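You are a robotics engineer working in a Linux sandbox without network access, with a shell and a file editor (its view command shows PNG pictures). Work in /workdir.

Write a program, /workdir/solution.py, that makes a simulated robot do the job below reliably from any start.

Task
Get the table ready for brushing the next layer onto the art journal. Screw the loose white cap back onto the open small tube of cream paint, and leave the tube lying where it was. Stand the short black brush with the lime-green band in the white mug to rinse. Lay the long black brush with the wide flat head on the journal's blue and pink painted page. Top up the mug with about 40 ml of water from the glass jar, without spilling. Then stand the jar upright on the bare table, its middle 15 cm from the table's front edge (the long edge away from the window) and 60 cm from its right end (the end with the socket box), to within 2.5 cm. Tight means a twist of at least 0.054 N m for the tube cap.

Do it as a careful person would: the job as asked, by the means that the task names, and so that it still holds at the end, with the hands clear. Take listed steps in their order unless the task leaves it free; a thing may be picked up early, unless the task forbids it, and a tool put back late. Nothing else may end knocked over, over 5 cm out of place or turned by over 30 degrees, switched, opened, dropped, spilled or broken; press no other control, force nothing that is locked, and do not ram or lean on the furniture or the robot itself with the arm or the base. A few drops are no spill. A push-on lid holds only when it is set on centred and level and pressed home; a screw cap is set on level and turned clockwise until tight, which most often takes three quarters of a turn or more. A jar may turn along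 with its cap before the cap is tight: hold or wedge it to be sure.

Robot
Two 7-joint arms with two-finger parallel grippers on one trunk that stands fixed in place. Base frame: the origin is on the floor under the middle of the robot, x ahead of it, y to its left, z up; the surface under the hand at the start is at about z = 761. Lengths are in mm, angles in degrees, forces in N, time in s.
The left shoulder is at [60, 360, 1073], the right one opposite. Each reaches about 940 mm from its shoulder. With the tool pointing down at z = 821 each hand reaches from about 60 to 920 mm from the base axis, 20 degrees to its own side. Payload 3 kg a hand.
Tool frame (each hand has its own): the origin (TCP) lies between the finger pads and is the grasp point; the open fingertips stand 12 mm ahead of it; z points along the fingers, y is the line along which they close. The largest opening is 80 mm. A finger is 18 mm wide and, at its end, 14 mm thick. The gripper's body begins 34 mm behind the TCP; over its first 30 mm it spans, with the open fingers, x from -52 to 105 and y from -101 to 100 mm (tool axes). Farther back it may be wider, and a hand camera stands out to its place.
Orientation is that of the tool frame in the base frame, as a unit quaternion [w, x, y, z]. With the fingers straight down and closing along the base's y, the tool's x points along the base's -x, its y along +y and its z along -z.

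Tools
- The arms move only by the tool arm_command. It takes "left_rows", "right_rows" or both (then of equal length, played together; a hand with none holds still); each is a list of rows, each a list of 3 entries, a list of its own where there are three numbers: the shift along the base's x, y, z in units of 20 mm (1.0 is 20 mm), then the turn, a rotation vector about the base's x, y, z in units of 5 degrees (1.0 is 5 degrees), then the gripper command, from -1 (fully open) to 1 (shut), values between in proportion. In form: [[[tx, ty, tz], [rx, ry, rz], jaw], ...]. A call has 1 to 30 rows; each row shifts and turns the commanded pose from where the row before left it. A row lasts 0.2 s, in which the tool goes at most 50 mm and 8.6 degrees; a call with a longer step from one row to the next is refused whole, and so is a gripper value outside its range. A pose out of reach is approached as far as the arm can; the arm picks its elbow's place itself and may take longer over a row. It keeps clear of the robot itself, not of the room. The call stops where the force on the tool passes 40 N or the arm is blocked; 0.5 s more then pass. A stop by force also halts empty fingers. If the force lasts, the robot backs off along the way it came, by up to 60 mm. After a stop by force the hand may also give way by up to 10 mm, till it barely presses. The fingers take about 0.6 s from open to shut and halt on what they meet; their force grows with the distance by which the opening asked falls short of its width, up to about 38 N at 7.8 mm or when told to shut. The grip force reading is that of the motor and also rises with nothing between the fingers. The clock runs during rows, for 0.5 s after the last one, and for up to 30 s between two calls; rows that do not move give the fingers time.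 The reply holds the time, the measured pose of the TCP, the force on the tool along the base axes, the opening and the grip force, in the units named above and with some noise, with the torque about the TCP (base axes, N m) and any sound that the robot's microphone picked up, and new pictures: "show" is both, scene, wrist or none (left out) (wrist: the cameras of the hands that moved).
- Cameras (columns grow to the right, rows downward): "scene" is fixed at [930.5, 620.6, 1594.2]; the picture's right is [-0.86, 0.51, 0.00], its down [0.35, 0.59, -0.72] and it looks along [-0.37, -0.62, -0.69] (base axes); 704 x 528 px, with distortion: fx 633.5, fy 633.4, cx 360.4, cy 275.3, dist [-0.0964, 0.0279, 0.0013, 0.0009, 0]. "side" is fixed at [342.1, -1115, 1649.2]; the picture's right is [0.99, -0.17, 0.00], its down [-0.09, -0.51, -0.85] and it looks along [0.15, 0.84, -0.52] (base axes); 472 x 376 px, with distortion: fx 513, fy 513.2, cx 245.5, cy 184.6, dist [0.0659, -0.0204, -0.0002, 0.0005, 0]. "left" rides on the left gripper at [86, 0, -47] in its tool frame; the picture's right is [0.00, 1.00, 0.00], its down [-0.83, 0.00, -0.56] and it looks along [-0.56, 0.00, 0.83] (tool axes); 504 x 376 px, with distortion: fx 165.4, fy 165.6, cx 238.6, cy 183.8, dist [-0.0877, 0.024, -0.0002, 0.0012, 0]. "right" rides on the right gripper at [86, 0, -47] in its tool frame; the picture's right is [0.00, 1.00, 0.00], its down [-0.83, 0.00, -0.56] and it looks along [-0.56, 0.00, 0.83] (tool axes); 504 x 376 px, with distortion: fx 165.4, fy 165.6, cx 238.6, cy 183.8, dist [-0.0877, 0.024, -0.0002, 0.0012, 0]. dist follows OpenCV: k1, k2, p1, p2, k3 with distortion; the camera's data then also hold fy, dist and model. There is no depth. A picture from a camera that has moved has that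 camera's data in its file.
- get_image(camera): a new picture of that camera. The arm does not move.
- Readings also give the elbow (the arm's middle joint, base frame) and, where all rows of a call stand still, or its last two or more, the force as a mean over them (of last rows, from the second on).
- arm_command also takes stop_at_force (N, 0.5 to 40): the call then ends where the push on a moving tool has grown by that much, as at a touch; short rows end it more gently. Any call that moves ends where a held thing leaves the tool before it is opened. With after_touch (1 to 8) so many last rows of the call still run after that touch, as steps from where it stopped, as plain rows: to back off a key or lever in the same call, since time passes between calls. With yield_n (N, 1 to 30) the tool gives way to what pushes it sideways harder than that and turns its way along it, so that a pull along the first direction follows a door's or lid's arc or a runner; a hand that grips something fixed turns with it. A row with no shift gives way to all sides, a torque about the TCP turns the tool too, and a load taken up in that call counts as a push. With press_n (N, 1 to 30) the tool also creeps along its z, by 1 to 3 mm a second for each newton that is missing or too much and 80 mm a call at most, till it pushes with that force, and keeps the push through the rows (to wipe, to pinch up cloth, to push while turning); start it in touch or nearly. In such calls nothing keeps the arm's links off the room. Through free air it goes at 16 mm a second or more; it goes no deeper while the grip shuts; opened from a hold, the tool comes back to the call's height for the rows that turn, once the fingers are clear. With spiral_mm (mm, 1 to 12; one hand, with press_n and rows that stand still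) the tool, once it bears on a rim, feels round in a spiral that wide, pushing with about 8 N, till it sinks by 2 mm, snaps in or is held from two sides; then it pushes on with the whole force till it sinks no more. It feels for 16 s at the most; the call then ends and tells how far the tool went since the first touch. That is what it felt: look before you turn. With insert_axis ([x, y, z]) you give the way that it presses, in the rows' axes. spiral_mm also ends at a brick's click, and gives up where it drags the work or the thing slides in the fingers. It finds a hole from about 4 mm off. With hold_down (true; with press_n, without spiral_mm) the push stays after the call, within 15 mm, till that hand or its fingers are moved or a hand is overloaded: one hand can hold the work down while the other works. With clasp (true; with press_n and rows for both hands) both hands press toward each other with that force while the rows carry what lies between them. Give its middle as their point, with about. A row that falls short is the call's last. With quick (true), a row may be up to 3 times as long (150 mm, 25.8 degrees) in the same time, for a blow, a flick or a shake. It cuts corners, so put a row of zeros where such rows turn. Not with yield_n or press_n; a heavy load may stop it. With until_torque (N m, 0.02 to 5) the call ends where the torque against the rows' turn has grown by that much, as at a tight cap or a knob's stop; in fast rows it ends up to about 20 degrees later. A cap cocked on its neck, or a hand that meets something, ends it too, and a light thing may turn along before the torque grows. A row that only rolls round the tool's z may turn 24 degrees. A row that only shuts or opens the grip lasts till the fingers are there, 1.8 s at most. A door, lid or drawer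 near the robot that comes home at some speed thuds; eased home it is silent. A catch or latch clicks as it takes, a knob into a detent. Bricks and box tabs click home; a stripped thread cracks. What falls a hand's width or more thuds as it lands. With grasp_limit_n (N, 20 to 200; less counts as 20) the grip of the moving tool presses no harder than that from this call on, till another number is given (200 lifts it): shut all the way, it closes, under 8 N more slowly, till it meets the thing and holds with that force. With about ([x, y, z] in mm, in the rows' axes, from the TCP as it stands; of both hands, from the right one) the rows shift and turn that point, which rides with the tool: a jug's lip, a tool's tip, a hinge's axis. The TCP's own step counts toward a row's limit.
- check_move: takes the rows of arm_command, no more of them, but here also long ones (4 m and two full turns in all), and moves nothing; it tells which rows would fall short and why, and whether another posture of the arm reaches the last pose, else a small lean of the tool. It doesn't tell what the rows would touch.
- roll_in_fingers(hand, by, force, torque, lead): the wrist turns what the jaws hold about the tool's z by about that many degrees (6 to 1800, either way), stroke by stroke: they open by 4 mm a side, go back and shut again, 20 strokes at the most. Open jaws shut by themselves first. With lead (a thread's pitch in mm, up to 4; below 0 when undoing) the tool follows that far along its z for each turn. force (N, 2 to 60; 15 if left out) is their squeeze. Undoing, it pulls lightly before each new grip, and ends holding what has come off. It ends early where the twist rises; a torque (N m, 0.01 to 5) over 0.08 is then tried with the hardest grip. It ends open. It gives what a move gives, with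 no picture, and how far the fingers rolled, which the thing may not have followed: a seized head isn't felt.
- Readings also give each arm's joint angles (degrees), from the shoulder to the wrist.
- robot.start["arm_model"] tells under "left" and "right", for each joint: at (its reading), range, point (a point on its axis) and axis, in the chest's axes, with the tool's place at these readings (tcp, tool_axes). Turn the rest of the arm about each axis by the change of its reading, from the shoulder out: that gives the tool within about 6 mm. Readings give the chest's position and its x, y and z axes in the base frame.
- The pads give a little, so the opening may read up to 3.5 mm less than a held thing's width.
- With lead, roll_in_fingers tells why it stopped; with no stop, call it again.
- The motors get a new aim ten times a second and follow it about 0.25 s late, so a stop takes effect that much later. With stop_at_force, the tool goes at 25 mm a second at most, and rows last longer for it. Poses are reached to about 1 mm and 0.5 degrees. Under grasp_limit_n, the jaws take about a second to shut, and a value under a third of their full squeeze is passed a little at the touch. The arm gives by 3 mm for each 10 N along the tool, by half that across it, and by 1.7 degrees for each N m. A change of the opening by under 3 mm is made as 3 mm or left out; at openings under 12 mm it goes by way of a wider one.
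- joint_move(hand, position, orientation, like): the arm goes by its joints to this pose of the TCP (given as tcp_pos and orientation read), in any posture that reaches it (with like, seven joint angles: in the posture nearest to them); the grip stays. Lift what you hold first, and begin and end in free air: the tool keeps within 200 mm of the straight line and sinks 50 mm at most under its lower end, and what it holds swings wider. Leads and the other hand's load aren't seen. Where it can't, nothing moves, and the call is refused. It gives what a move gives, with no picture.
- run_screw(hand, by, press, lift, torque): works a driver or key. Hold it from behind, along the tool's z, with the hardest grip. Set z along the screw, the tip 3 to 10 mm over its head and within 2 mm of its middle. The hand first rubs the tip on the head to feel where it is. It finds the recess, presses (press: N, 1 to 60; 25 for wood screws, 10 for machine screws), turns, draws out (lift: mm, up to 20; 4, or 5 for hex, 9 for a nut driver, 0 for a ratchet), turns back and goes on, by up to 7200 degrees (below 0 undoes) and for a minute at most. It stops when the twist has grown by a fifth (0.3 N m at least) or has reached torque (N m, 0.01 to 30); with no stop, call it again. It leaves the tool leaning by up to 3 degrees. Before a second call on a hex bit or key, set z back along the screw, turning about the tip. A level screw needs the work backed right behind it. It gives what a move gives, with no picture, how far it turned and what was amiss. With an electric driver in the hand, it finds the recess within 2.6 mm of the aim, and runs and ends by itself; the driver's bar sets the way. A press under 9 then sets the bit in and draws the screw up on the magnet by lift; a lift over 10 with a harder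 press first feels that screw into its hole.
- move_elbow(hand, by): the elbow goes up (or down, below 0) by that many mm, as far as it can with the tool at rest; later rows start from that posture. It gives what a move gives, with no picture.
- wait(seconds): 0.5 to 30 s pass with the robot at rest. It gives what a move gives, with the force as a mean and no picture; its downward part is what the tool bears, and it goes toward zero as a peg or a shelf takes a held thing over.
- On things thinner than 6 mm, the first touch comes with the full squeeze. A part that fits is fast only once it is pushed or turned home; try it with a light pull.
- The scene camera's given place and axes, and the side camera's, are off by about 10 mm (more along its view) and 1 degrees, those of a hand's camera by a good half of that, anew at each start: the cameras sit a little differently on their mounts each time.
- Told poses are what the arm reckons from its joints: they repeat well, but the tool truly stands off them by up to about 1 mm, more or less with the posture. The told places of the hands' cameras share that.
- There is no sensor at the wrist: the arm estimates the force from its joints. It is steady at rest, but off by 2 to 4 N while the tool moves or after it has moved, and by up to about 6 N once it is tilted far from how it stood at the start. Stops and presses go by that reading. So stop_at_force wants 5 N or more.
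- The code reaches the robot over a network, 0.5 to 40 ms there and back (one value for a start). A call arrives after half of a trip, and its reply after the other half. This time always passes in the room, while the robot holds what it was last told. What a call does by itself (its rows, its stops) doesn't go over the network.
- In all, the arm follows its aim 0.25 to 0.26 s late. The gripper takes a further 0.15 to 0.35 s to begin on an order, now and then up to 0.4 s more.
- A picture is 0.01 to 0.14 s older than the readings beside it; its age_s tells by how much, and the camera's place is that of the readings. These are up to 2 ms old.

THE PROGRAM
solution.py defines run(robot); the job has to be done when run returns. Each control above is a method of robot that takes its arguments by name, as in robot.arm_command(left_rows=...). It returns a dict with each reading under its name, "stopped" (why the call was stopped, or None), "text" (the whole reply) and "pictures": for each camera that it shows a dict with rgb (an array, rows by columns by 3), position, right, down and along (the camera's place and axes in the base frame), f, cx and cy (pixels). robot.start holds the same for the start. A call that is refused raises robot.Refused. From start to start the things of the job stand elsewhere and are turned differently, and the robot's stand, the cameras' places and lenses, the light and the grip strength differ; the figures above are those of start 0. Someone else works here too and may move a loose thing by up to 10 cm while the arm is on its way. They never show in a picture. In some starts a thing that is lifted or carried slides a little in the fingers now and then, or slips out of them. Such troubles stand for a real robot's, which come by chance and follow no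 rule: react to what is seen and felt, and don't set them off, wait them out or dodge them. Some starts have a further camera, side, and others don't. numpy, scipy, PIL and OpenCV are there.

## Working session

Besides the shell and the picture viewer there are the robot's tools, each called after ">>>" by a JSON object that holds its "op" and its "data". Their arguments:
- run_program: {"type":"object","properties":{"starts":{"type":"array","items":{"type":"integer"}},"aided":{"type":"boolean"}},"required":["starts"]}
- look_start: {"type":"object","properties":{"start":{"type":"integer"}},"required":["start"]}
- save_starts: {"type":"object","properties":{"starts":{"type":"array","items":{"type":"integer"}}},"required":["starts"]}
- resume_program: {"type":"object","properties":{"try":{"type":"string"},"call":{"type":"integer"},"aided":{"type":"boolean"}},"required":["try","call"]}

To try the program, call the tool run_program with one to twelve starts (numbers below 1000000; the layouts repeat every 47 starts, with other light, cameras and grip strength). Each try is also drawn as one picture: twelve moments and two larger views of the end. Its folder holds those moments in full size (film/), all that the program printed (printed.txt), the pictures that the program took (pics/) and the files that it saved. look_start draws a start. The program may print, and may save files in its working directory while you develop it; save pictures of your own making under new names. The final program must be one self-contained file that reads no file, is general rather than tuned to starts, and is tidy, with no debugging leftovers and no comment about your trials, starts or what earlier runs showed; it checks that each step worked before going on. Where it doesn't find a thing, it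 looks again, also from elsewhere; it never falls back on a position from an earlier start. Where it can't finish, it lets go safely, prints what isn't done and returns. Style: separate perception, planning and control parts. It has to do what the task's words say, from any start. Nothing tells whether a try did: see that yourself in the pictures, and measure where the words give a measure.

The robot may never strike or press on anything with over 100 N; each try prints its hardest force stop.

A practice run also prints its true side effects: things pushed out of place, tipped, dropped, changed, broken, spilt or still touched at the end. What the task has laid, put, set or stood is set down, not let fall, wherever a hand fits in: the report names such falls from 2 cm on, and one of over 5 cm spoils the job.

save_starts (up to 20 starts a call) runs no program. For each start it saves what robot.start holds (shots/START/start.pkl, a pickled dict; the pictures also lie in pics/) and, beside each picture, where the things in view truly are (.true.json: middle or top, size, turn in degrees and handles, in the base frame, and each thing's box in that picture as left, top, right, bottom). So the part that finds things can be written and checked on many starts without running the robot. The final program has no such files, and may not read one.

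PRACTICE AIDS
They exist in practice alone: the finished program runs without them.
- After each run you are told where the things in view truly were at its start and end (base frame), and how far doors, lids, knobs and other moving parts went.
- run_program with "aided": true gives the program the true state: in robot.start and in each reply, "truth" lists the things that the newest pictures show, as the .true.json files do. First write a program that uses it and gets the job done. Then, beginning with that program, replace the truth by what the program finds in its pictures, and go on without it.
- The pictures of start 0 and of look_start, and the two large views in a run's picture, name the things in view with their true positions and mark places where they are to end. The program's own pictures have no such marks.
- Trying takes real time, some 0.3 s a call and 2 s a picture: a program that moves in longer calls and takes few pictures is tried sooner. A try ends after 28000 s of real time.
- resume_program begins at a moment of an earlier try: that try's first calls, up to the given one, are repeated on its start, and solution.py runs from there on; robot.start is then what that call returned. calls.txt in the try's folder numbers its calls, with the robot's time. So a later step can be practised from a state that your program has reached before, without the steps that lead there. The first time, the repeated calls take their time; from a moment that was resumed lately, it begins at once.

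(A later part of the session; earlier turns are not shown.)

>>> {"op": "run_program", "data": {"starts": [141,142,143,144,145,146,147,148,149,150,151,153], "aided": true}}

```text
start 141: the program ran to its end; ended at 507 s after 277 calls; force stops 0; side effects: none; picture: runs/045_start141/film.png
truly, at the start (base frame, mm): small cream paint tube middle [430.0, 180.0, 772.0], turned -90.0 degrees; lime-banded brush middle [638.0, 29.0, 766.0], turned 1.0 degrees; rinsing mug middle [902.0, 108.0, 810.0], turned -10.0 degrees; wide flat brush middle [841.0, -218.0, 767.0], turned 156.0 degrees; art journal middle [667.0, 122.0, 766.0], turned -89.0 degrees; water jar middle [872.0, -33.0, 825.0], turned 26.0 degrees; table front top [345.0, 100.0, 760.0], turned -90.0 degrees; clip lever middle [670.0, 201.0, 777.0], turned to -1.5 degrees (shut -31.0, open 30.0); large pink paint tube middle [682.0, 287.0, 774.0], turned -82.0 degrees; pink grid ruler middle [524.0, 229.0, 762.0], turned -91.0 degrees; large peach paint tube middle [686.0, 340.0, 774.0], turned -90.0 degrees; bulldog clip middle [669.0, 210.0, 769.0], turned -89.0 degrees; ribbon offcut middle [573.0, 371.0, 762.0], its own corners [[555.0, 388.0, 762.0], [579.0, 349.0, 762.0], [591.0, 355.0, 762.0], [568.0, 393.0, 762.0]], 100% lying open; heat tool switch middle [736.0, -371.0, 816.0], slid to 0.0 (shut 0.0, open 12.0); tube cap middle [743.0, 258.0, 779.0], turned 100.0 degrees; nozzle cap middle [774.0, 300.0, 783.0], turned -82.0 degrees
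truly, at the end (base frame, mm): small cream paint tube middle [431.0, 178.0, 772.0], turned -90.0 degrees; lime-banded brush middle [912.0, 108.0, 843.0], turned -124.0 degrees; rinsing mug middle [902.0, 108.0, 810.0], turned -10.0 degrees; wide flat brush middle [652.0, 124.0, 777.0], turned 23.0 degrees; art journal middle [667.0, 123.0, 766.0], turned -89.0 degrees; water jar middle [371.0, -149.0, 824.0], turned 3.0 degrees; table front top [345.0, 100.0, 760.0], turned -90.0 degrees; white canvas board middle [562.0, 630.0, 761.0], turned -87.0 degrees; ribbon offcut middle [573.0, 371.0, 762.0], its own corners [[555.0, 388.0, 762.0], [579.0, 349.0, 762.0], [591.0, 355.0, 762.0], [568.0, 393.0, 762.0]], 100% lying open
truly, parts that move: clip lever turns from -31 (shut) to 30 (open) degrees: -1.5 at the start, -31 to -1.2 on the way, -31 at the end; heat tool switch slides from 0 (shut) to 12 (open) mm: 0 at the start, 0 to 0 on the way, 0 at the end; painted page turns from 0 (shut) to 180 (open) degrees: -0 at the start, -0 to -0 on the way, -0 at the end; cream paint dab slides from 0 (shut) to 1 (open) mm: -0 at the start, -0 to -0 on the way, -0 at the end; lime-banded brush bristles turns from -45 (shut) to 45 (open) degrees: 0.1 at the start, -0.8 to 0.1 on the way, -0.4 at the end; peach paint dab slides from 0 (shut) to 1 (open) mm: -0 at the start, -0 to -0 on the way, -0 at the end; pink paint dab slides from 0 (shut) to 1 (open) mm: -0 at the start, -0 to -0 on the way, -0 at the end; red paint dab slides from 0 (shut) to 1 (open) mm: -0 at the start, -0 to -0 on the way, -0 at the end
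  STOP 92 roll_in_fingers the twist at the wrist rose to the torque asked for
  dbg owed 40.0 230.8
  dbg owed -2.4 188.4
all done
cpu 61

start 142: the program ran to its end; ended at 504 s after 280 calls; force stops 0; side effects: none; picture: runs/045_start142/film.png
truly, at the start (base frame, mm): small cream paint tube middle [480.0, 130.0, 772.0], turned -90.0 degrees; lime-banded brush middle [688.0, -21.0, 766.0], turned 1.0 degrees; rinsing mug middle [910.0, -97.0, 810.0], turned 40.0 degrees; wide flat brush middle [602.0, -293.0, 767.0], turned 15.0 degrees; art journal middle [717.0, 72.0, 766.0], turned -89.0 degrees; water jar middle [866.0, -231.0, 825.0], turned -159.0 degrees; table front top [395.0, 50.0, 760.0], turned -90.0 degrees; tube cap middle [450.0, -10.0, 769.0], turned -90.0 degrees; cream paint dab middle [639.0, -112.0, 765.0], slid to -0.0 (shut 0.0, open 1.0); pink grid ruler middle [574.0, 179.0, 762.0], turned -91.0 degrees; ribbon offcut middle [623.0, 321.0, 762.0], its own corners [[605.0, 338.0, 762.0], [629.0, 299.0, 762.0], [641.0, 304.0, 762.0], [618.0, 343.0, 762.0]], 100% lying open; large pink paint tube middle [732.0, 237.0, 774.0], turned -82.0 degrees; clip lever middle [720.0, 151.0, 777.0], turned to -1.5 degrees (shut -31.0, open 30.0); peach paint dab middle [665.0, -118.0, 765.0], slid to -0.0 (shut 0.0, open 1.0); large peach paint tube middle [736.0, 290.0, 774.0], turned -90.0 degrees; bulldog clip middle [719.0, 160.0, 769.0], turned -89.0 degrees
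truly, at the end (base frame, mm): small cream paint tube middle [481.0, 129.0, 772.0], turned -90.0 degrees; lime-banded brush middle [921.0, -89.0, 843.0], turned -92.0 degrees; rinsing mug middle [910.0, -97.0, 810.0], turned 40.0 degrees; wide flat brush middle [705.0, 74.0, 777.0], turned 23.0 degrees; art journal middle [717.0, 73.0, 766.0], turned -89.0 degrees; water jar middle [421.0, -195.0, 824.0], turned -83.0 degrees; table front top [395.0, 50.0, 760.0], turned -90.0 degrees; white canvas board middle [612.0, 580.0, 761.0], turned -87.0 degrees
truly, parts that move: cream paint dab slides from 0 (shut) to 1 (open) mm: -0 at the start, -0 to -0 on the way, -0 at the end; clip lever turns from -31 (shut) to 30 (open) degrees: -1.5 at the start, -31 to -1.2 on the way, -31 at the end; peach paint dab slides from 0 (shut) to 1 (open) mm: -0 at the start, -0 to -0 on the way, -0 at the end; painted page turns from 0 (shut) to 180 (open) degrees: -0 at the start, -0 to -0 on the way, -0 at the end; lime-banded brush bristles turns from -45 (shut) to 45 (open) degrees: 0.1 at the start, -1.3 to 0.1 on the way, -0.4 at the end; pink paint dab slides from 0 (shut) to 1 (open) mm: -0 at the start, -0 to -0 on the way, -0 at the end; wide flat brush bristles turns from -45 (shut) to 45 (open) degrees: 0.1 at the start, -1 to 0.1 on the way, 0.1 at the end; red paint dab slides from 0 (shut) to 1 (open) mm: -0 at the start, -0 to -0 on the way, -0 at the end
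  STOP 92 roll_in_fingers the twist at the wrist rose to the torque asked for
  dbg owed 40.0 259.6
  dbg owed -12.6 207.0
all done
cpu 67

start 143: the program ran to its end; ended at 531 s after 277 calls; force stops 0; side effects: none; picture: runs/045_start143/film.png
truly, at the start (base frame, mm): small cream paint tube middle [430.0, 130.0, 772.0], turned -90.0 degrees; lime-banded brush middle [638.0, -21.0, 766.0], turned 1.0 degrees; rinsing mug middle [874.0, -20.0, 810.0], turned -89.0 degrees; wide flat brush middle [534.0, -259.0, 767.0], turned 52.0 degrees; art journal middle [667.0, 72.0, 766.0], turned -89.0 degrees; water jar middle [689.0, -269.0, 825.0], turned 54.0 degrees; table front top [345.0, 50.0, 760.0], turned -90.0 degrees; pink grid ruler middle [524.0, 179.0, 762.0], turned -91.0 degrees; large pink paint tube middle [682.0, 237.0, 774.0], turned -82.0 degrees; clip lever middle [670.0, 151.0, 777.0], turned to -1.5 degrees (shut -31.0, open 30.0); ribbon offcut middle [573.0, 321.0, 762.0], its own corners [[555.0, 338.0, 762.0], [579.0, 299.0, 762.0], [591.0, 305.0, 762.0], [568.0, 343.0, 762.0]], 100% lying open; large peach paint tube middle [686.0, 290.0, 774.0], turned -90.0 degrees; bulldog clip middle [669.0, 160.0, 769.0], turned -89.0 degrees; tube cap middle [743.0, 208.0, 779.0], turned 100.0 degrees; nozzle cap middle [774.0, 250.0, 783.0], turned -82.0 degrees; painted page middle [667.0, 72.0, 771.0], turned to -0.0 degrees (shut 0.0, open 180.0)
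truly, at the end (base frame, mm): small cream paint tube middle [431.0, 130.0, 772.0], turned -91.0 degrees; lime-banded brush middle [875.0, -11.0, 843.0], turned -152.0 degrees; rinsing mug middle [874.0, -20.0, 810.0], turned -89.0 degrees; wide flat brush middle [659.0, 67.0, 777.0], turned 29.0 degrees; art journal middle [667.0, 72.0, 766.0], turned -89.0 degrees; water jar middle [372.0, -197.0, 824.0], turned 5.0 degrees; table front top [345.0, 50.0, 760.0], turned -90.0 degrees; white canvas board middle [562.0, 580.0, 761.0], turned -87.0 degrees
truly, parts that move: clip lever turns from -31 (shut) to 30 (open) degrees: -1.5 at the start, -31 to -1.2 on the way, -1.5 at the end; painted page turns from 0 (shut) to 180 (open) degrees: -0 at the start, -0 to -0 on the way, -0 at the end; lime-banded brush bristles turns from -45 (shut) to 45 (open) degrees: 0.1 at the start, -0.5 to 0.1 on the way, -0.4 at the end; wide flat brush bristles turns from -45 (shut) to 45 (open) degrees: 0.1 at the start, -2.1 to 0.1 on the way, 0.1 at the end; cream paint dab slides from 0 (shut) to 1 (open) mm: -0 at the start, -0 to -0 on the way, -0 at the end; peach paint dab slides from 0 (shut) to 1 (open) mm: -0 at the start, -0 to -0 on the way, -0 at the end; pink paint dab slides from 0 (shut) to 1 (open) mm: -0 at the start, -0 to -0 on the way, -0 at the end; red paint dab slides from 0 (shut) to 1 (open) mm: -0 at the start, -0 to -0 on the way, -0 at the end
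  STOP 92 roll_in_fingers the twist at the wrist rose to the torque asked for
  dbg owed 40.0 179.9
  dbg owed -4.1 135.8
all done
cpu 81

start 144: the program ran to its end; ended at 510 s after 277 calls; force stops 0; side effects: none; picture: runs/045_start144/film.png
truly, at the start (base frame, mm): small cream paint tube middle [430.0, 180.0, 772.0], turned -90.0 degrees; lime-banded brush middle [791.0, -189.0, 766.0], turned 97.0 degrees; rinsing mug middle [911.0, 21.0, 810.0], turned -87.0 degrees; wide flat brush middle [613.0, -136.0, 767.0], turned 6.0 degrees; art journal middle [667.0, 122.0, 766.0], turned -89.0 degrees; water jar middle [908.0, -140.0, 825.0], turned 104.0 degrees; table front top [345.0, 100.0, 760.0], turned -90.0 degrees; pink grid ruler middle [524.0, 229.0, 762.0], turned -91.0 degrees; ribbon offcut middle [573.0, 371.0, 762.0], its own corners [[555.0, 388.0, 762.0], [579.0, 349.0, 762.0], [591.0, 355.0, 762.0], [568.0, 393.0, 762.0]], 100% lying open; large pink paint tube middle [682.0, 287.0, 774.0], turned -82.0 degrees; clip lever middle [670.0, 201.0, 777.0], turned to -1.5 degrees (shut -31.0, open 30.0); large peach paint tube middle [686.0, 340.0, 774.0], turned -90.0 degrees; bulldog clip middle [669.0, 210.0, 769.0], turned -89.0 degrees; cream paint dab middle [589.0, -62.0, 765.0], slid to -0.0 (shut 0.0, open 1.0); tube cap middle [743.0, 258.0, 779.0], turned 100.0 degrees; peach paint dab middle [615.0, -68.0, 765.0], slid to -0.0 (shut 0.0, open 1.0)
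truly, at the end (base frame, mm): small cream paint tube middle [430.0, 179.0, 772.0], turned -90.0 degrees; lime-banded brush middle [892.0, 44.0, 846.0], turned -92.0 degrees; rinsing mug middle [911.0, 21.0, 810.0], turned -87.0 degrees; wide flat brush middle [660.0, 115.0, 777.0], turned 30.0 degrees; art journal middle [667.0, 122.0, 766.0], turned -89.0 degrees; water jar middle [371.0, -147.0, 824.0], turned -170.0 degrees; table front top [345.0, 100.0, 760.0], turned -90.0 degrees; white canvas board middle [562.0, 630.0, 761.0], turned -87.0 degrees; ribbon offcut middle [573.0, 371.0, 762.0], its own corners [[555.0, 388.0, 762.0], [579.0, 349.0, 762.0], [591.0, 355.0, 762.0], [568.0, 393.0, 762.0]], 100% lying open
truly, parts that move: clip lever turns from -31 (shut) to 30 (open) degrees: -1.5 at the start, -31 to -1.5 on the way, -31 at the end; cream paint dab slides from 0 (shut) to 1 (open) mm: -0 at the start, -0 to -0 on the way, -0 at the end; peach paint dab slides from 0 (shut) to 1 (open) mm: -0 at the start, -0 to -0 on the way, -0 at the end; painted page turns from 0 (shut) to 180 (open) degrees: -0 at the start, -0 to -0 on the way, -0 at the end; pink paint dab slides from 0 (shut) to 1 (open) mm: -0 at the start, -0 to -0 on the way, -0 at the end; red paint dab slides from 0 (shut) to 1 (open) mm: -0 at the start, -0 to -0 on the way, -0 at the end; wide flat brush bristles turns from -45 (shut) to 45 (open) degrees: 0.1 at the start, -1.9 to 0.1 on the way, 0.1 at the end; heat tool switch slides from 0 (shut) to 12 (open) mm: 0 at the start, 0 to 0 on the way, 0 at the end
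  dbg follow relocate mug lost Spot(x=893.0999999999999, y=19.6, yaw=0.0)
  STOP 92 roll_in_fingers the twist at the wrist rose to the torque asked for
  dbg follow relocate mug lost Spot(x=893.0999999999999, y=19.6, yaw=0.0)
  MOVED lime-banded brush [891.0, 30.0, 856.0] -89.0 -> [892.0, 44.0, 846.0] -92.0 call 136 hands [-541.  500.  255.] [-6. 19. 57.]
  dbg owed 40.0 230.8
  dbg owed -7.5 183.3
all done
cpu 66

start 145: the program ran to its end; ended at 875 s after 491 calls; force stops 0; side effects: none; picture: runs/045_start145/film.png
truly, at the start (base frame, mm): small cream paint tube middle [430.0, 180.0, 772.0], turned -90.0 degrees; lime-banded brush middle [638.0, 29.0, 766.0], turned 1.0 degrees; rinsing mug middle [882.0, 26.0, 810.0], turned 77.0 degrees; wide flat brush middle [872.0, -191.0, 767.0], turned 162.0 degrees; art journal middle [667.0, 122.0, 766.0], turned -89.0 degrees; water jar middle [638.0, -153.0, 825.0], turned 85.0 degrees; table front top [345.0, 100.0, 760.0], turned -90.0 degrees; pink grid ruler middle [524.0, 229.0, 762.0], turned -91.0 degrees; clip lever middle [670.0, 201.0, 777.0], turned to -1.5 degrees (shut -31.0, open 30.0); heat tool switch middle [736.0, -371.0, 816.0], slid to 0.0 (shut 0.0, open 12.0); bulldog clip middle [669.0, 210.0, 769.0], turned -89.0 degrees; painted page middle [667.0, 122.0, 771.0], turned to -0.0 degrees (shut 0.0, open 180.0); tube cap middle [400.0, 40.0, 769.0], turned -90.0 degrees; cream paint dab middle [589.0, -62.0, 765.0], slid to -0.0 (shut 0.0, open 1.0); peach paint dab middle [615.0, -68.0, 765.0], slid to -0.0 (shut 0.0, open 1.0); pink paint dab middle [636.0, -71.0, 765.0], slid to -0.0 (shut 0.0, open 1.0)
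truly, at the end (base frame, mm): small cream paint tube middle [431.0, 179.0, 772.0], turned -90.0 degrees; lime-banded brush middle [912.0, 45.0, 849.0], turned -119.0 degrees; rinsing mug middle [882.0, 26.0, 810.0], turned 77.0 degrees; wide flat brush middle [671.0, 138.0, 777.0], turned -143.0 degrees; art journal middle [667.0, 122.0, 766.0], turned -89.0 degrees; water jar middle [372.0, -148.0, 824.0], turned 37.0 degrees; table front top [345.0, 100.0, 760.0], turned -90.0 degrees; white canvas board middle [562.0, 630.0, 761.0], turned -87.0 degrees; ribbon offcut middle [573.0, 371.0, 762.0], its own corners [[555.0, 388.0, 762.0], [579.0, 349.0, 762.0], [591.0, 355.0, 762.0], [568.0, 393.0, 762.0]], 100% lying open
truly, parts that move: clip lever turns from -31 (shut) to 30 (open) degrees: -1.5 at the start, -31 to -1.4 on the way, -1.5 at the end; heat tool switch slides from 0 (shut) to 12 (open) mm: 0 at the start, 0 to 0 on the way, 0 at the end; painted page turns from 0 (shut) to 180 (open) degrees: -0 at the start, -0 to -0 on the way, -0 at the end; cream paint dab slides from 0 (shut) to 1 (open) mm: -0 at the start, -0 to -0 on the way, -0 at the end; peach paint dab slides from 0 (shut) to 1 (open) mm: -0 at the start, -0 to -0 on the way, -0 at the end; pink paint dab slides from 0 (shut) to 1 (open) mm: -0 at the start, -0 to -0 on the way, -0 at the end; lime-banded brush bristles turns from -45 (shut) to 45 (open) degrees: 0.1 at the start, -0.2 to 0.1 on the way, -0.2 at the end; red paint dab slides from 0 (shut) to 1 (open) mm: -0 at the start, -0 to -0 on the way, -0 at the end
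  SOUND 77 heard: thud
  STOP 77 arm_command stopped in row 25 (left hand): the held thing left the tool; the commanded pose is now the measured one
trouble: the tube slipped out of the fingers
  STOP 176 roll_in_fingers the twist at the wrist rose to the torque asked for
  STOP 246 arm_command stopped in row 5 (right hand): the held thing left the tool; the commanded pose is now the measured one
trouble: the long brush slipped out of the fingers
  STOP 310 arm_command stopped in row 1 (right hand): the held thing left the tool; the commanded pose is now the measured one
trouble: the long brush slipped out of the fingers
  dbg follow relocate jar lost Spot(x=638.5, y=-152.8, yaw=0.0)
  dbg owed 40.0 188.4
  dbg owed -0.7 147.6
all done
cpu 115

start 146: the program ran to its end; ended at 509 s after 278 calls; force stops 0; side effects: none; picture: runs/045_start146/film.png
truly, at the start (base frame, mm): small cream paint tube middle [430.0, 180.0, 772.0], turned -90.0 degrees; lime-banded brush middle [638.0, 29.0, 766.0], turned 1.0 degrees; rinsing mug middle [912.0, 39.0, 810.0], turned 85.0 degrees; wide flat brush middle [751.0, -228.0, 767.0], turned 153.0 degrees; art journal middle [667.0, 122.0, 766.0], turned -89.0 degrees; water jar middle [843.0, -72.0, 825.0], turned -10.0 degrees; table front top [345.0, 100.0, 760.0], turned -90.0 degrees; wide flat brush bristles middle [649.0, -176.0, 766.0], turned to 0.1 degrees (shut -45.0, open 45.0); cream paint dab middle [589.0, -62.0, 765.0], slid to -0.0 (shut 0.0, open 1.0); peach paint dab middle [615.0, -68.0, 765.0], slid to -0.0 (shut 0.0, open 1.0); pink paint dab middle [636.0, -71.0, 765.0], slid to -0.0 (shut 0.0, open 1.0); large peach paint tube middle [686.0, 340.0, 774.0], turned -90.0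 degrees; red paint dab middle [663.0, -71.0, 765.0], slid to -0.0 (shut 0.0, open 1.0); large pink paint tube middle [682.0, 287.0, 774.0], turned -82.0 degrees; paint palette middle [659.0, -56.0, 762.0], turned -92.0 degrees; ribbon offcut middle [573.0, 371.0, 762.0], its own corners [[555.0, 388.0, 762.0], [579.0, 349.0, 762.0], [591.0, 355.0, 762.0], [568.0, 393.0, 762.0]], 100% lying open
truly, at the end (base frame, mm): small cream paint tube middle [431.0, 179.0, 772.0], turned -90.0 degrees; lime-banded brush middle [942.0, 56.0, 843.0], turned -123.0 degrees; rinsing mug middle [912.0, 39.0, 810.0], turned 85.0 degrees; wide flat brush middle [676.0, 128.0, 777.0], turned -152.0 degrees; art journal middle [667.0, 121.0, 766.0], turned -89.0 degrees; water jar middle [371.0, -147.0, 824.0], turned -30.0 degrees; table front top [345.0, 100.0, 760.0], turned -90.0 degrees; white canvas board middle [562.0, 630.0, 761.0], turned -87.0 degrees; ribbon offcut middle [573.0, 371.0, 762.0], its own corners [[555.0, 388.0, 762.0], [579.0, 349.0, 762.0], [591.0, 355.0, 762.0], [568.0, 393.0, 762.0]], 100% lying open
truly, parts that move: wide flat brush bristles turns from -45 (shut) to 45 (open) degrees: 0.1 at the start, -1.1 to 0.1 on the way, 0.1 at the end; cream paint dab slides from 0 (shut) to 1 (open) mm: -0 at the start, -0 to -0 on the way, -0 at the end; peach paint dab slides from 0 (shut) to 1 (open) mm: -0 at the start, -0 to -0 on the way, -0 at the end; pink paint dab slides from 0 (shut) to 1 (open) mm: -0 at the start, -0 to -0 on the way, -0 at the end; red paint dab slides from 0 (shut) to 1 (open) mm: -0 at the start, -0 to -0 on the way, -0 at the end; clip lever turns from -31 (shut) to 30 (open) degrees: -1.5 at the start, -31 to -1.4 on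 the way, -31 at the end; painted page turns from 0 (shut) to 180 (open) degrees: -0 at the start, -0 to -0 on the way, -0 at the end; lime-banded brush bristles turns from -45 (shut) to 45 (open) degrees: 0.1 at the start, -0.4 to 0.1 on the way, -0.4 at the end
  STOP 92 roll_in_fingers the twist at the wrist rose to the torque asked for
  dbg follow relocate mug lost Spot(x=929.5999999999999, y=38.8, yaw=174.0)
  dbg follow relocate mug lost Spot(x=929.5999999999999, y=38.8, yaw=174.0)
  MOVED lime-banded brush [933.0, 50.0, 858.0] -119.0 -> [942.0, 56.0, 843.0] -123.0 call 138 hands [ 3. 20. 54.] [-583. -580.  253.]
  dbg owed 40.0 179.9
  dbg owed -0.7 139.1
all done
cpu 66

start 147: the program ran to its end; ended at 826 s after 451 calls; force stops 0; side effects: none; picture: runs/045_start147/film.png
truly, at the start (base frame, mm): small cream paint tube middle [480.0, 80.0, 772.0], turned -90.0 degrees; lime-banded brush middle [688.0, -71.0, 766.0], turned 1.0 degrees; rinsing mug middle [883.0, -95.0, 810.0], turned -100.0 degrees; wide flat brush middle [916.0, -289.0, 767.0], turned -173.0 degrees; art journal middle [717.0, 22.0, 766.0], turned -89.0 degrees; water jar middle [673.0, -259.0, 825.0], turned -121.0 degrees; table front top [395.0, 0.0, 760.0], turned -90.0 degrees; clip lever middle [720.0, 101.0, 777.0], turned to -1.5 degrees (shut -31.0, open 30.0); bulldog clip middle [719.0, 110.0, 769.0], turned -89.0 degrees; large pink paint tube middle [732.0, 187.0, 774.0], turned -82.0 degrees; pink grid ruler middle [574.0, 129.0, 762.0], turned -91.0 degrees; painted page middle [717.0, 23.0, 771.0], turned to -0.0 degrees (shut 0.0, open 180.0); tube cap middle [793.0, 158.0, 779.0], turned 100.0 degrees; large peach paint tube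 middle [736.0, 240.0, 774.0], turned -90.0 degrees; nozzle cap middle [824.0, 201.0, 783.0], turned -82.0 degrees; ribbon offcut middle [623.0, 271.0, 762.0], its own corners [[605.0, 288.0, 762.0], [628.0, 250.0, 762.0], [641.0, 255.0, 762.0], [618.0, 293.0, 762.0]], 100% lying open
truly, at the end (base frame, mm): small cream paint tube middle [476.0, 79.0, 772.0], turned 89.0 degrees; lime-banded brush middle [885.0, -81.0, 843.0], turned -151.0 degrees; rinsing mug middle [883.0, -95.0, 810.0], turned -100.0 degrees; wide flat brush middle [727.0, 25.0, 777.0], turned -153.0 degrees; art journal middle [717.0, 22.0, 766.0], turned -89.0 degrees; water jar middle [431.0, -249.0, 824.0], turned -119.0 degrees; table front top [395.0, 0.0, 760.0], turned -90.0 degrees; white canvas board middle [612.0, 530.0, 761.0], turned -87.0 degrees
truly, parts that move: clip lever turns from -31 (shut) to 30 (open) degrees: -1.5 at the start, -31 to -1.4 on the way, -1.5 at the end; painted page turns from 0 (shut) to 180 (open) degrees: -0 at the start, -0 to -0 on the way, -0 at the end; cream paint dab slides from 0 (shut) to 1 (open) mm: -0 at the start, -0 to -0 on the way, -0 at the end; peach paint dab slides from 0 (shut) to 1 (open) mm: -0 at the start, -0 to -0 on the way, -0 at the end; pink paint dab slides from 0 (shut) to 1 (open) mm: -0 at the start, -0 to -0 on the way, -0 at the end; red paint dab slides from 0 (shut) to 1 (open) mm: -0 at the start, -0 to -0 on the way, -0 at the end; heat tool switch slides from 0 (shut) to 12 (open) mm: 0 at the start, 0 to 0 on the way, 0 at the end; wide flat brush bristles turns from -45 (shut) to 45 (open) degrees: 0.1 at the start, 0.1 to 0.1 on the way, 0.1 at the end
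  STOP 92 roll_in_fingers the twist at the wrist rose to the torque asked for
  SOUND 97 heard: thud, thud
  STOP 97 arm_command stopped in row 19 (left hand): the held thing left the tool; the commanded pose is now the measured one
trouble: the tube slipped out of the fingers
  dbg owed 40.0 190.1
trouble: the jar has swivelled between the pads
  dbg owed 36.6 186.7
  dbg follow relocate jar moved Spot(x=432.6999999999999, y=-249.5, yaw=0.0)
  dbg owed -0.7 149.3
all done
cpu 128

start 148: the program ran to its end; ended at 496 s after 277 calls; force stops 0; side effects: none; picture: runs/045_start148/film.png
truly, at the start (base frame, mm): small cream paint tube middle [480.0, 180.0, 772.0], turned -90.0 degrees; lime-banded brush middle [688.0, 29.0, 766.0], turned 1.0 degrees; rinsing mug middle [893.0, -15.0, 810.0], turned 92.0 degrees; wide flat brush middle [899.0, -199.0, 767.0], turned 180.0 degrees; art journal middle [717.0, 122.0, 766.0], turned -89.0 degrees; water jar middle [943.0, -128.0, 825.0], turned -158.0 degrees; table front top [395.0, 100.0, 760.0], turned -90.0 degrees; pink grid ruler middle [574.0, 229.0, 762.0], turned -91.0 degrees; tube cap middle [450.0, 40.0, 769.0], turned -90.0 degrees; ribbon offcut middle [623.0, 371.0, 762.0], its own corners [[605.0, 388.0, 762.0], [629.0, 349.0, 762.0], [641.0, 354.0, 762.0], [618.0, 393.0, 762.0]], 100% lying open
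truly, at the end (base frame, mm): small cream paint tube middle [480.0, 178.0, 772.0], turned -90.0 degrees; lime-banded brush middle [908.0, 12.0, 847.0], turned -89.0 degrees; rinsing mug middle [893.0, -15.0, 810.0], turned 92.0 degrees; wide flat brush middle [722.0, 125.0, 777.0], turned -151.0 degrees; art journal middle [717.0, 122.0, 766.0], turned -89.0 degrees; water jar middle [421.0, -149.0, 824.0], turned -88.0 degrees; table front top [395.0, 100.0, 760.0], turned -90.0 degrees; white canvas board middle [612.0, 630.0, 761.0], turned -87.0 degrees
truly, parts that move: clip lever turns from -31 (shut) to 30 (open) degrees: -1.5 at the start, -31 to -1.5 on the way, -31 at the end; painted page turns from 0 (shut) to 180 (open) degrees: -0 at the start, -0 to -0 on the way, -0 at the end; cream paint dab slides from 0 (shut) to 1 (open) mm: -0 at the start, -0 to -0 on the way, -0 at the end; peach paint dab slides from 0 (shut) to 1 (open) mm: -0 at the start, -0 to -0 on the way, -0 at the end; pink paint dab slides from 0 (shut) to 1 (open) mm: -0 at the start, -0 to -0 on the way, -0 at the end; lime-banded brush bristles turns from -45 (shut) to 45 (open) degrees: 0.1 at the start, -0.3 to 0.1 on the way, 0.1 at the end; red paint dab slides from 0 (shut) to 1 (open) mm: -0 at the start, -0 to -0 on the way, -0 at the end; heat tool switch slides from 0 (shut) to 12 (open) mm: 0 at the start, 0 to 0 on the way, 0 at the end
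  STOP 92 roll_in_fingers the twist at the wrist rose to the torque asked for
  dbg owed 40.0 232.5
  dbg owed -2.4 190.1
all done
cpu 49

start 149: the program ran to its end; ended at 535 s after 288 calls; force stops 0; side effects: none; picture: runs/045_start149/film.png
truly, at the start (base frame, mm): small cream paint tube middle [430.0, 130.0, 772.0], turned -90.0 degrees; lime-banded brush middle [709.0, -34.0, 766.0], turned 2.0 degrees; rinsing mug middle [894.0, -96.0, 810.0], turned 19.0 degrees; wide flat brush middle [615.0, -257.0, 767.0], turned -21.0 degrees; art journal middle [667.0, 72.0, 766.0], turned -89.0 degrees; water jar middle [772.0, -284.0, 825.0], turned 96.0 degrees; table front top [345.0, 50.0, 760.0], turned -90.0 degrees; pink grid ruler middle [524.0, 179.0, 762.0], turned -91.0 degrees; clip lever middle [670.0, 151.0, 777.0], turned to -1.5 degrees (shut -31.0, open 30.0); bulldog clip middle [669.0, 160.0, 769.0], turned -89.0 degrees; large pink paint tube middle [682.0, 237.0, 774.0], turned -82.0 degrees; painted page middle [667.0, 72.0, 771.0], turned to -0.0 degrees (shut 0.0, open 180.0); ribbon offcut middle [573.0, 321.0, 762.0], its own corners [[555.0, 338.0, 762.0], [579.0, 299.0, 762.0], [591.0, 305.0, 762.0], [568.0, 343.0, 762.0]], 100% lying open; large peach paint tube middle [686.0, 290.0, 774.0], turned -90.0 degrees; tube cap middle [743.0, 208.0, 779.0], turned 100.0 degrees; nozzle cap middle [774.0, 250.0, 783.0], turned -82.0 degrees
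truly, at the end (base frame, mm): small cream paint tube middle [430.0, 129.0, 772.0], turned -90.0 degrees; lime-banded brush middle [919.0, -125.0, 843.0], turned 149.0 degrees; rinsing mug middle [894.0, -96.0, 810.0], turned 19.0 degrees; wide flat brush middle [679.0, 76.0, 777.0], turned -152.0 degrees; art journal middle [667.0, 72.0, 766.0], turned -89.0 degrees; water jar middle [370.0, -198.0, 824.0], turned -170.0 degrees; table front top [345.0, 50.0, 760.0], turned -90.0 degrees; white canvas board middle [562.0, 580.0, 761.0], turned -87.0 degrees
truly, parts that move: clip lever turns from -31 (shut) to 30 (open) degrees: -1.5 at the start, -31 to -1.5 on the way, -31 at the end; painted page turns from 0 (shut) to 180 (open) degrees: -0 at the start, -0 to -0 on the way, -0 at the end; lime-banded brush bristles turns from -45 (shut) to 45 (open) degrees: 0.1 at the start, -0.5 to 0.1 on the way, -0.4 at the end; cream paint dab slides from 0 (shut) to 1 (open) mm: -0 at the start, -0 to -0 on the way, -0 at the end; peach paint dab slides from 0 (shut) to 1 (open) mm: -0 at the start, -0 to -0 on the way, -0 at the end; pink paint dab slides from 0 (shut) to 1 (open) mm: -0 at the start, -0 to -0 on the way, -0 at the end; red paint dab slides from 0 (shut) to 1 (open) mm: -0 at the start, -0 to -0 on the way, -0 at the end; wide flat brush bristles turns from -45 (shut) to 45 (open) degrees: -0.3 at the start, -0.6 to 0.1 on the way, 0.1 at the end
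  STOP 92 roll_in_fingers the twist at the wrist rose to the torque asked for
  MOVED lime-banded brush [709.0, -34.0, 766.0] 2.0 -> [768.0, -32.0, 766.0] 2.0 call 115 hands [-359.  564.  345.] [-58.  -2. 138.]
  MOVED lime-banded brush [768.0, -32.0, 766.0] 2.0 -> [783.0, -31.0, 766.0] 1.0 call 116 hands [-418.  562.  345.] [-117.   -4.   47.]
  dbg follow relocate short brush moved Spot(x=796.8999999999999, y=-30.00000000000001, yaw=1.227766703851764)
  dbg owed 40.0 185.0
  dbg owed -4.1 140.8
all done
cpu 63

start 150: the program ran to its end; ended at 507 s after 277 calls; force stops 0; side effects: none; picture: runs/045_start150/film.png
truly, at the start (base frame, mm): small cream paint tube middle [480.0, 130.0, 772.0], turned -90.0 degrees; lime-banded brush middle [706.0, -260.0, 766.0], turned 23.0 degrees; rinsing mug middle [883.0, -45.0, 810.0], turned -100.0 degrees; wide flat brush middle [647.0, -191.0, 767.0], turned 0.0 degrees; art journal middle [717.0, 72.0, 766.0], turned -89.0 degrees; water jar middle [940.0, -167.0, 825.0], turned 153.0 degrees; table front top [395.0, 50.0, 760.0], turned -90.0 degrees; pink grid ruler middle [574.0, 179.0, 762.0], turned -91.0 degrees; cream paint dab middle [639.0, -112.0, 765.0], slid to -0.0 (shut 0.0, open 1.0); peach paint dab middle [665.0, -118.0, 765.0], slid to -0.0 (shut 0.0, open 1.0); pink paint dab middle [686.0, -121.0, 765.0], slid to -0.0 (shut 0.0, open 1.0); clip lever middle [720.0, 151.0, 777.0], turned to -1.5 degrees (shut -31.0, open 30.0); red paint dab middle [713.0, -121.0, 765.0], slid to -0.0 (shut 0.0, open 1.0); paint palette middle [709.0, -106.0, 762.0], turned -92.0 degrees; bulldog clip middle [719.0, 160.0, 769.0], turned -89.0 degrees; wide flat brush bristles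 middle [762.0, -192.0, 766.0], turned to 0.1 degrees (shut -45.0, open 45.0)
truly, at the end (base frame, mm): small cream paint tube middle [479.0, 130.0, 772.0], turned -91.0 degrees; lime-banded brush middle [865.0, -20.0, 843.0], turned -92.0 degrees; rinsing mug middle [883.0, -45.0, 810.0], turned -100.0 degrees; wide flat brush middle [724.0, 74.0, 777.0], turned -152.0 degrees; art journal middle [717.0, 71.0, 766.0], turned -89.0 degrees; water jar middle [421.0, -198.0, 824.0], turned -134.0 degrees; table front top [395.0, 50.0, 760.0], turned -90.0 degrees; white canvas board middle [612.0, 580.0, 761.0], turned -87.0 degrees
truly, parts that move: cream paint dab slides from 0 (shut) to 1 (open) mm: -0 at the start, -0 to -0 on the way, -0 at the end; peach paint dab slides from 0 (shut) to 1 (open) mm: -0 at the start, -0 to -0 on the way, -0 at the end; pink paint dab slides from 0 (shut) to 1 (open) mm: -0 at the start, -0 to -0 on the way, -0 at the end; clip lever turns from -31 (shut) to 30 (open) degrees: -1.5 at the start, -31 to -1.5 on the way, -31 at the end; red paint dab slides from 0 (shut) to 1 (open) mm: -0 at the start, -0 to -0 on the way, -0 at the end; wide flat brush bristles turns from -45 (shut) to 45 (open) degrees: 0.1 at the start, -2 to 0.1 on the way, 0.1 at the end; painted page turns from 0 (shut) to 180 (open) degrees: -0 at the start, -0 to -0 on the way, -0 at the end; heat tool switch slides from 0 (shut) to 12 (open) mm: 0 at the start, 0 to 0 on the way, 0 at the end
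  STOP 92 roll_in_fingers the twist at the wrist rose to the torque asked for
  dbg owed 40.0 203.6
  dbg owed 2.7 166.3
all done
cpu 60

start 151: the program ran to its end; ended at 668 s after 366 calls; force stops 0; side effects: none; picture: runs/045_start151/film.png
truly, at the start (base frame, mm): small cream paint tube middle [480.0, 130.0, 772.0], turned -90.0 degrees; lime-banded brush middle [688.0, -21.0, 766.0], turned 1.0 degrees; rinsing mug middle [883.0, -45.0, 810.0], turned -100.0 degrees; wide flat brush middle [776.0, -218.0, 767.0], turned -170.0 degrees; art journal middle [717.0, 72.0, 766.0], turned -89.0 degrees; water jar middle [952.0, -262.0, 825.0], turned 91.0 degrees; table front top [395.0, 50.0, 760.0], turned -90.0 degrees; wide flat brush bristles middle [663.0, -238.0, 766.0], turned to 0.1 degrees (shut -45.0, open 45.0); cream paint dab middle [639.0, -112.0, 765.0], slid to -0.0 (shut 0.0, open 1.0); peach paint dab middle [665.0, -118.0, 765.0], slid to -0.0 (shut 0.0, open 1.0); pink paint dab middle [686.0, -121.0, 765.0], slid to -0.0 (shut 0.0, open 1.0); red paint dab middle [713.0, -121.0, 765.0], slid to -0.0 (shut 0.0, open 1.0); paint palette middle [709.0, -106.0, 762.0], turned -92.0 degrees; tube cap middle [450.0, -10.0, 769.0], turned -90.0 degrees; pink grid ruler middle [574.0, 179.0, 762.0], turned -91.0 degrees; heat tool switch middle [786.0, -421.0, 816.0], slid to 0.0 (shut 0.0, open 12.0)
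truly, at the end (base frame, mm): small cream paint tube middle [479.0, 127.0, 772.0], turned -91.0 degrees; lime-banded brush middle [872.0, -19.0, 845.0], turned -93.0 degrees; rinsing mug middle [883.0, -45.0, 810.0], turned -100.0 degrees; wide flat brush middle [730.0, 66.0, 777.0], turned -159.0 degrees; art journal middle [719.0, 69.0, 766.0], turned -89.0 degrees; water jar middle [419.0, -193.0, 824.0], turned 172.0 degrees; table front top [395.0, 50.0, 760.0], turned -90.0 degrees; white canvas board middle [612.0, 580.0, 761.0], turned -87.0 degrees
truly, parts that move: wide flat brush bristles turns from -45 (shut) to 45 (open) degrees: 0.1 at the start, -1.4 to 0.1 on the way, 0.1 at the end; cream paint dab slides from 0 (shut) to 1 (open) mm: -0 at the start, -0 to -0 on the way, -0 at the end; peach paint dab slides from 0 (shut) to 1 (open) mm: -0 at the start, -0 to -0 on the way, -0 at the end; pink paint dab slides from 0 (shut) to 1 (open) mm: -0 at the start, -0 to -0 on the way, -0 at the end; red paint dab slides from 0 (shut) to 1 (open) mm: -0 at the start, -0 to -0 on the way, -0 at the end; heat tool switch slides from 0 (shut) to 12 (open) mm: 0 at the start, 0 to 0 on the way, 0 at the end; clip lever turns from -31 (shut) to 30 (open) degrees: -1.5 at the start, -31 to -1.2 on the way, -31 at the end; painted page turns from 0 (shut) to 180 (open) degrees: -0 at the start, -0 to -0 on the way, -0 at the end
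  STOP 92 roll_in_fingers the twist at the wrist rose to the torque asked for
  dbg follow relocate long brush moved Spot(x=741.1212022498394, y=81.37370549192595, yaw=28.63702227180235)
trouble: the long brush is not where it was put
  dbg owed 40.0 222.3
  dbg owed 2.7 185.0
all done
cpu 83

start 153: the program ran to its end; ended at 708 s after 385 calls; force stops 0; side effects: none; picture: runs/045_start153/film.png
truly, at the start (base frame, mm): small cream paint tube middle [430.0, 80.0, 772.0], turned -90.0 degrees; lime-banded brush middle [638.0, -71.0, 766.0], turned 1.0 degrees; rinsing mug middle [930.0, -87.0, 810.0], turned -10.0 degrees; wide flat brush middle [623.0, -254.0, 767.0], turned 18.0 degrees; art journal middle [667.0, 22.0, 766.0], turned -89.0 degrees; water jar middle [831.0, -275.0, 825.0], turned 115.0 degrees; table front top [345.0, 0.0, 760.0], turned -90.0 degrees; cream paint dab middle [589.0, -162.0, 765.0], slid to -0.0 (shut 0.0, open 1.0); peach paint dab middle [615.0, -168.0, 765.0], slid to -0.0 (shut 0.0, open 1.0); pink paint dab middle [636.0, -171.0, 765.0], slid to -0.0 (shut 0.0, open 1.0); pink grid ruler middle [524.0, 129.0, 762.0], turned -91.0 degrees; red paint dab middle [663.0, -171.0, 765.0], slid to -0.0 (shut 0.0, open 1.0); paint palette middle [659.0, -156.0, 762.0], turned -92.0 degrees; clip lever middle [670.0, 101.0, 777.0], turned to -1.5 degrees (shut -31.0, open 30.0); tube cap middle [400.0, -60.0, 769.0], turned -90.0 degrees; ribbon offcut middle [573.0, 271.0, 762.0], its own corners [[555.0, 288.0, 762.0], [578.0, 249.0, 762.0], [591.0, 255.0, 762.0], [568.0, 293.0, 762.0]], 100% lying open
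truly, at the end (base frame, mm): small cream paint tube middle [431.0, 78.0, 772.0], turned -91.0 degrees; lime-banded brush middle [928.0, -80.0, 846.0], turned -92.0 degrees; rinsing mug middle [930.0, -87.0, 810.0], turned -10.0 degrees; wide flat brush middle [660.0, 15.0, 777.0], turned 30.0 degrees; art journal middle [668.0, 22.0, 766.0], turned -89.0 degrees; water jar middle [370.0, -248.0, 824.0], turned -152.0 degrees; table front top [345.0, 0.0, 760.0], turned -90.0 degrees; white canvas board middle [562.0, 530.0, 761.0], turned -87.0 degrees; large white paint tube middle [578.0, 666.0, 773.0], turned -91.0 degrees
truly, parts that move: cream paint dab slides from 0 (shut) to 1 (open) mm: -0 at the start, -0 to -0 on the way, -0 at the end; peach paint dab slides from 0 (shut) to 1 (open) mm: -0 at the start, -0 to -0 on the way, -0 at the end; pink paint dab slides from 0 (shut) to 1 (open) mm: -0 at the start, -0 to -0 on the way, -0 at the end; red paint dab slides from 0 (shut) to 1 (open) mm: -0 at the start, -0 to -0 on the way, -0 at the end; clip lever turns from -31 (shut) to 30 (open) degrees: -1.5 at the start, -31 to -1.2 on the way, -31 at the end; painted page turns from 0 (shut) to 180 (open) degrees: -0 at the start, -0 to -0 on the way, -0 at the end; wooden bristle brush bristles turns from -45 (shut) to 45 (open) degrees: 0 at the start, 0 to 0 on the way, 0 at the end; wide flat brush bristles turns from -45 (shut) to 45 (open) degrees: 0.1 at the start, -1.7 to 0.1 on the way, 0.1 at the end
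  STOP 92 roll_in_fingers the twist at the wrist rose to the torque asked for
trouble: the fingers did not get hold of the short brush
  MOVED lime-banded brush [407.0, -251.0, 764.0] 0.0 -> [423.0, -191.0, 764.0] -43.0 call 210 hands [41.  6. 12.] [ -57. -279.  347.]
  dbg follow relocate short brush moved Spot(x=426.04472285729054, y=-194.94803597364586, yaw=-42.743988864098824)
  dbg owed 40.0 208.7
  dbg owed -5.8 162.9
all done
cpu 124
```

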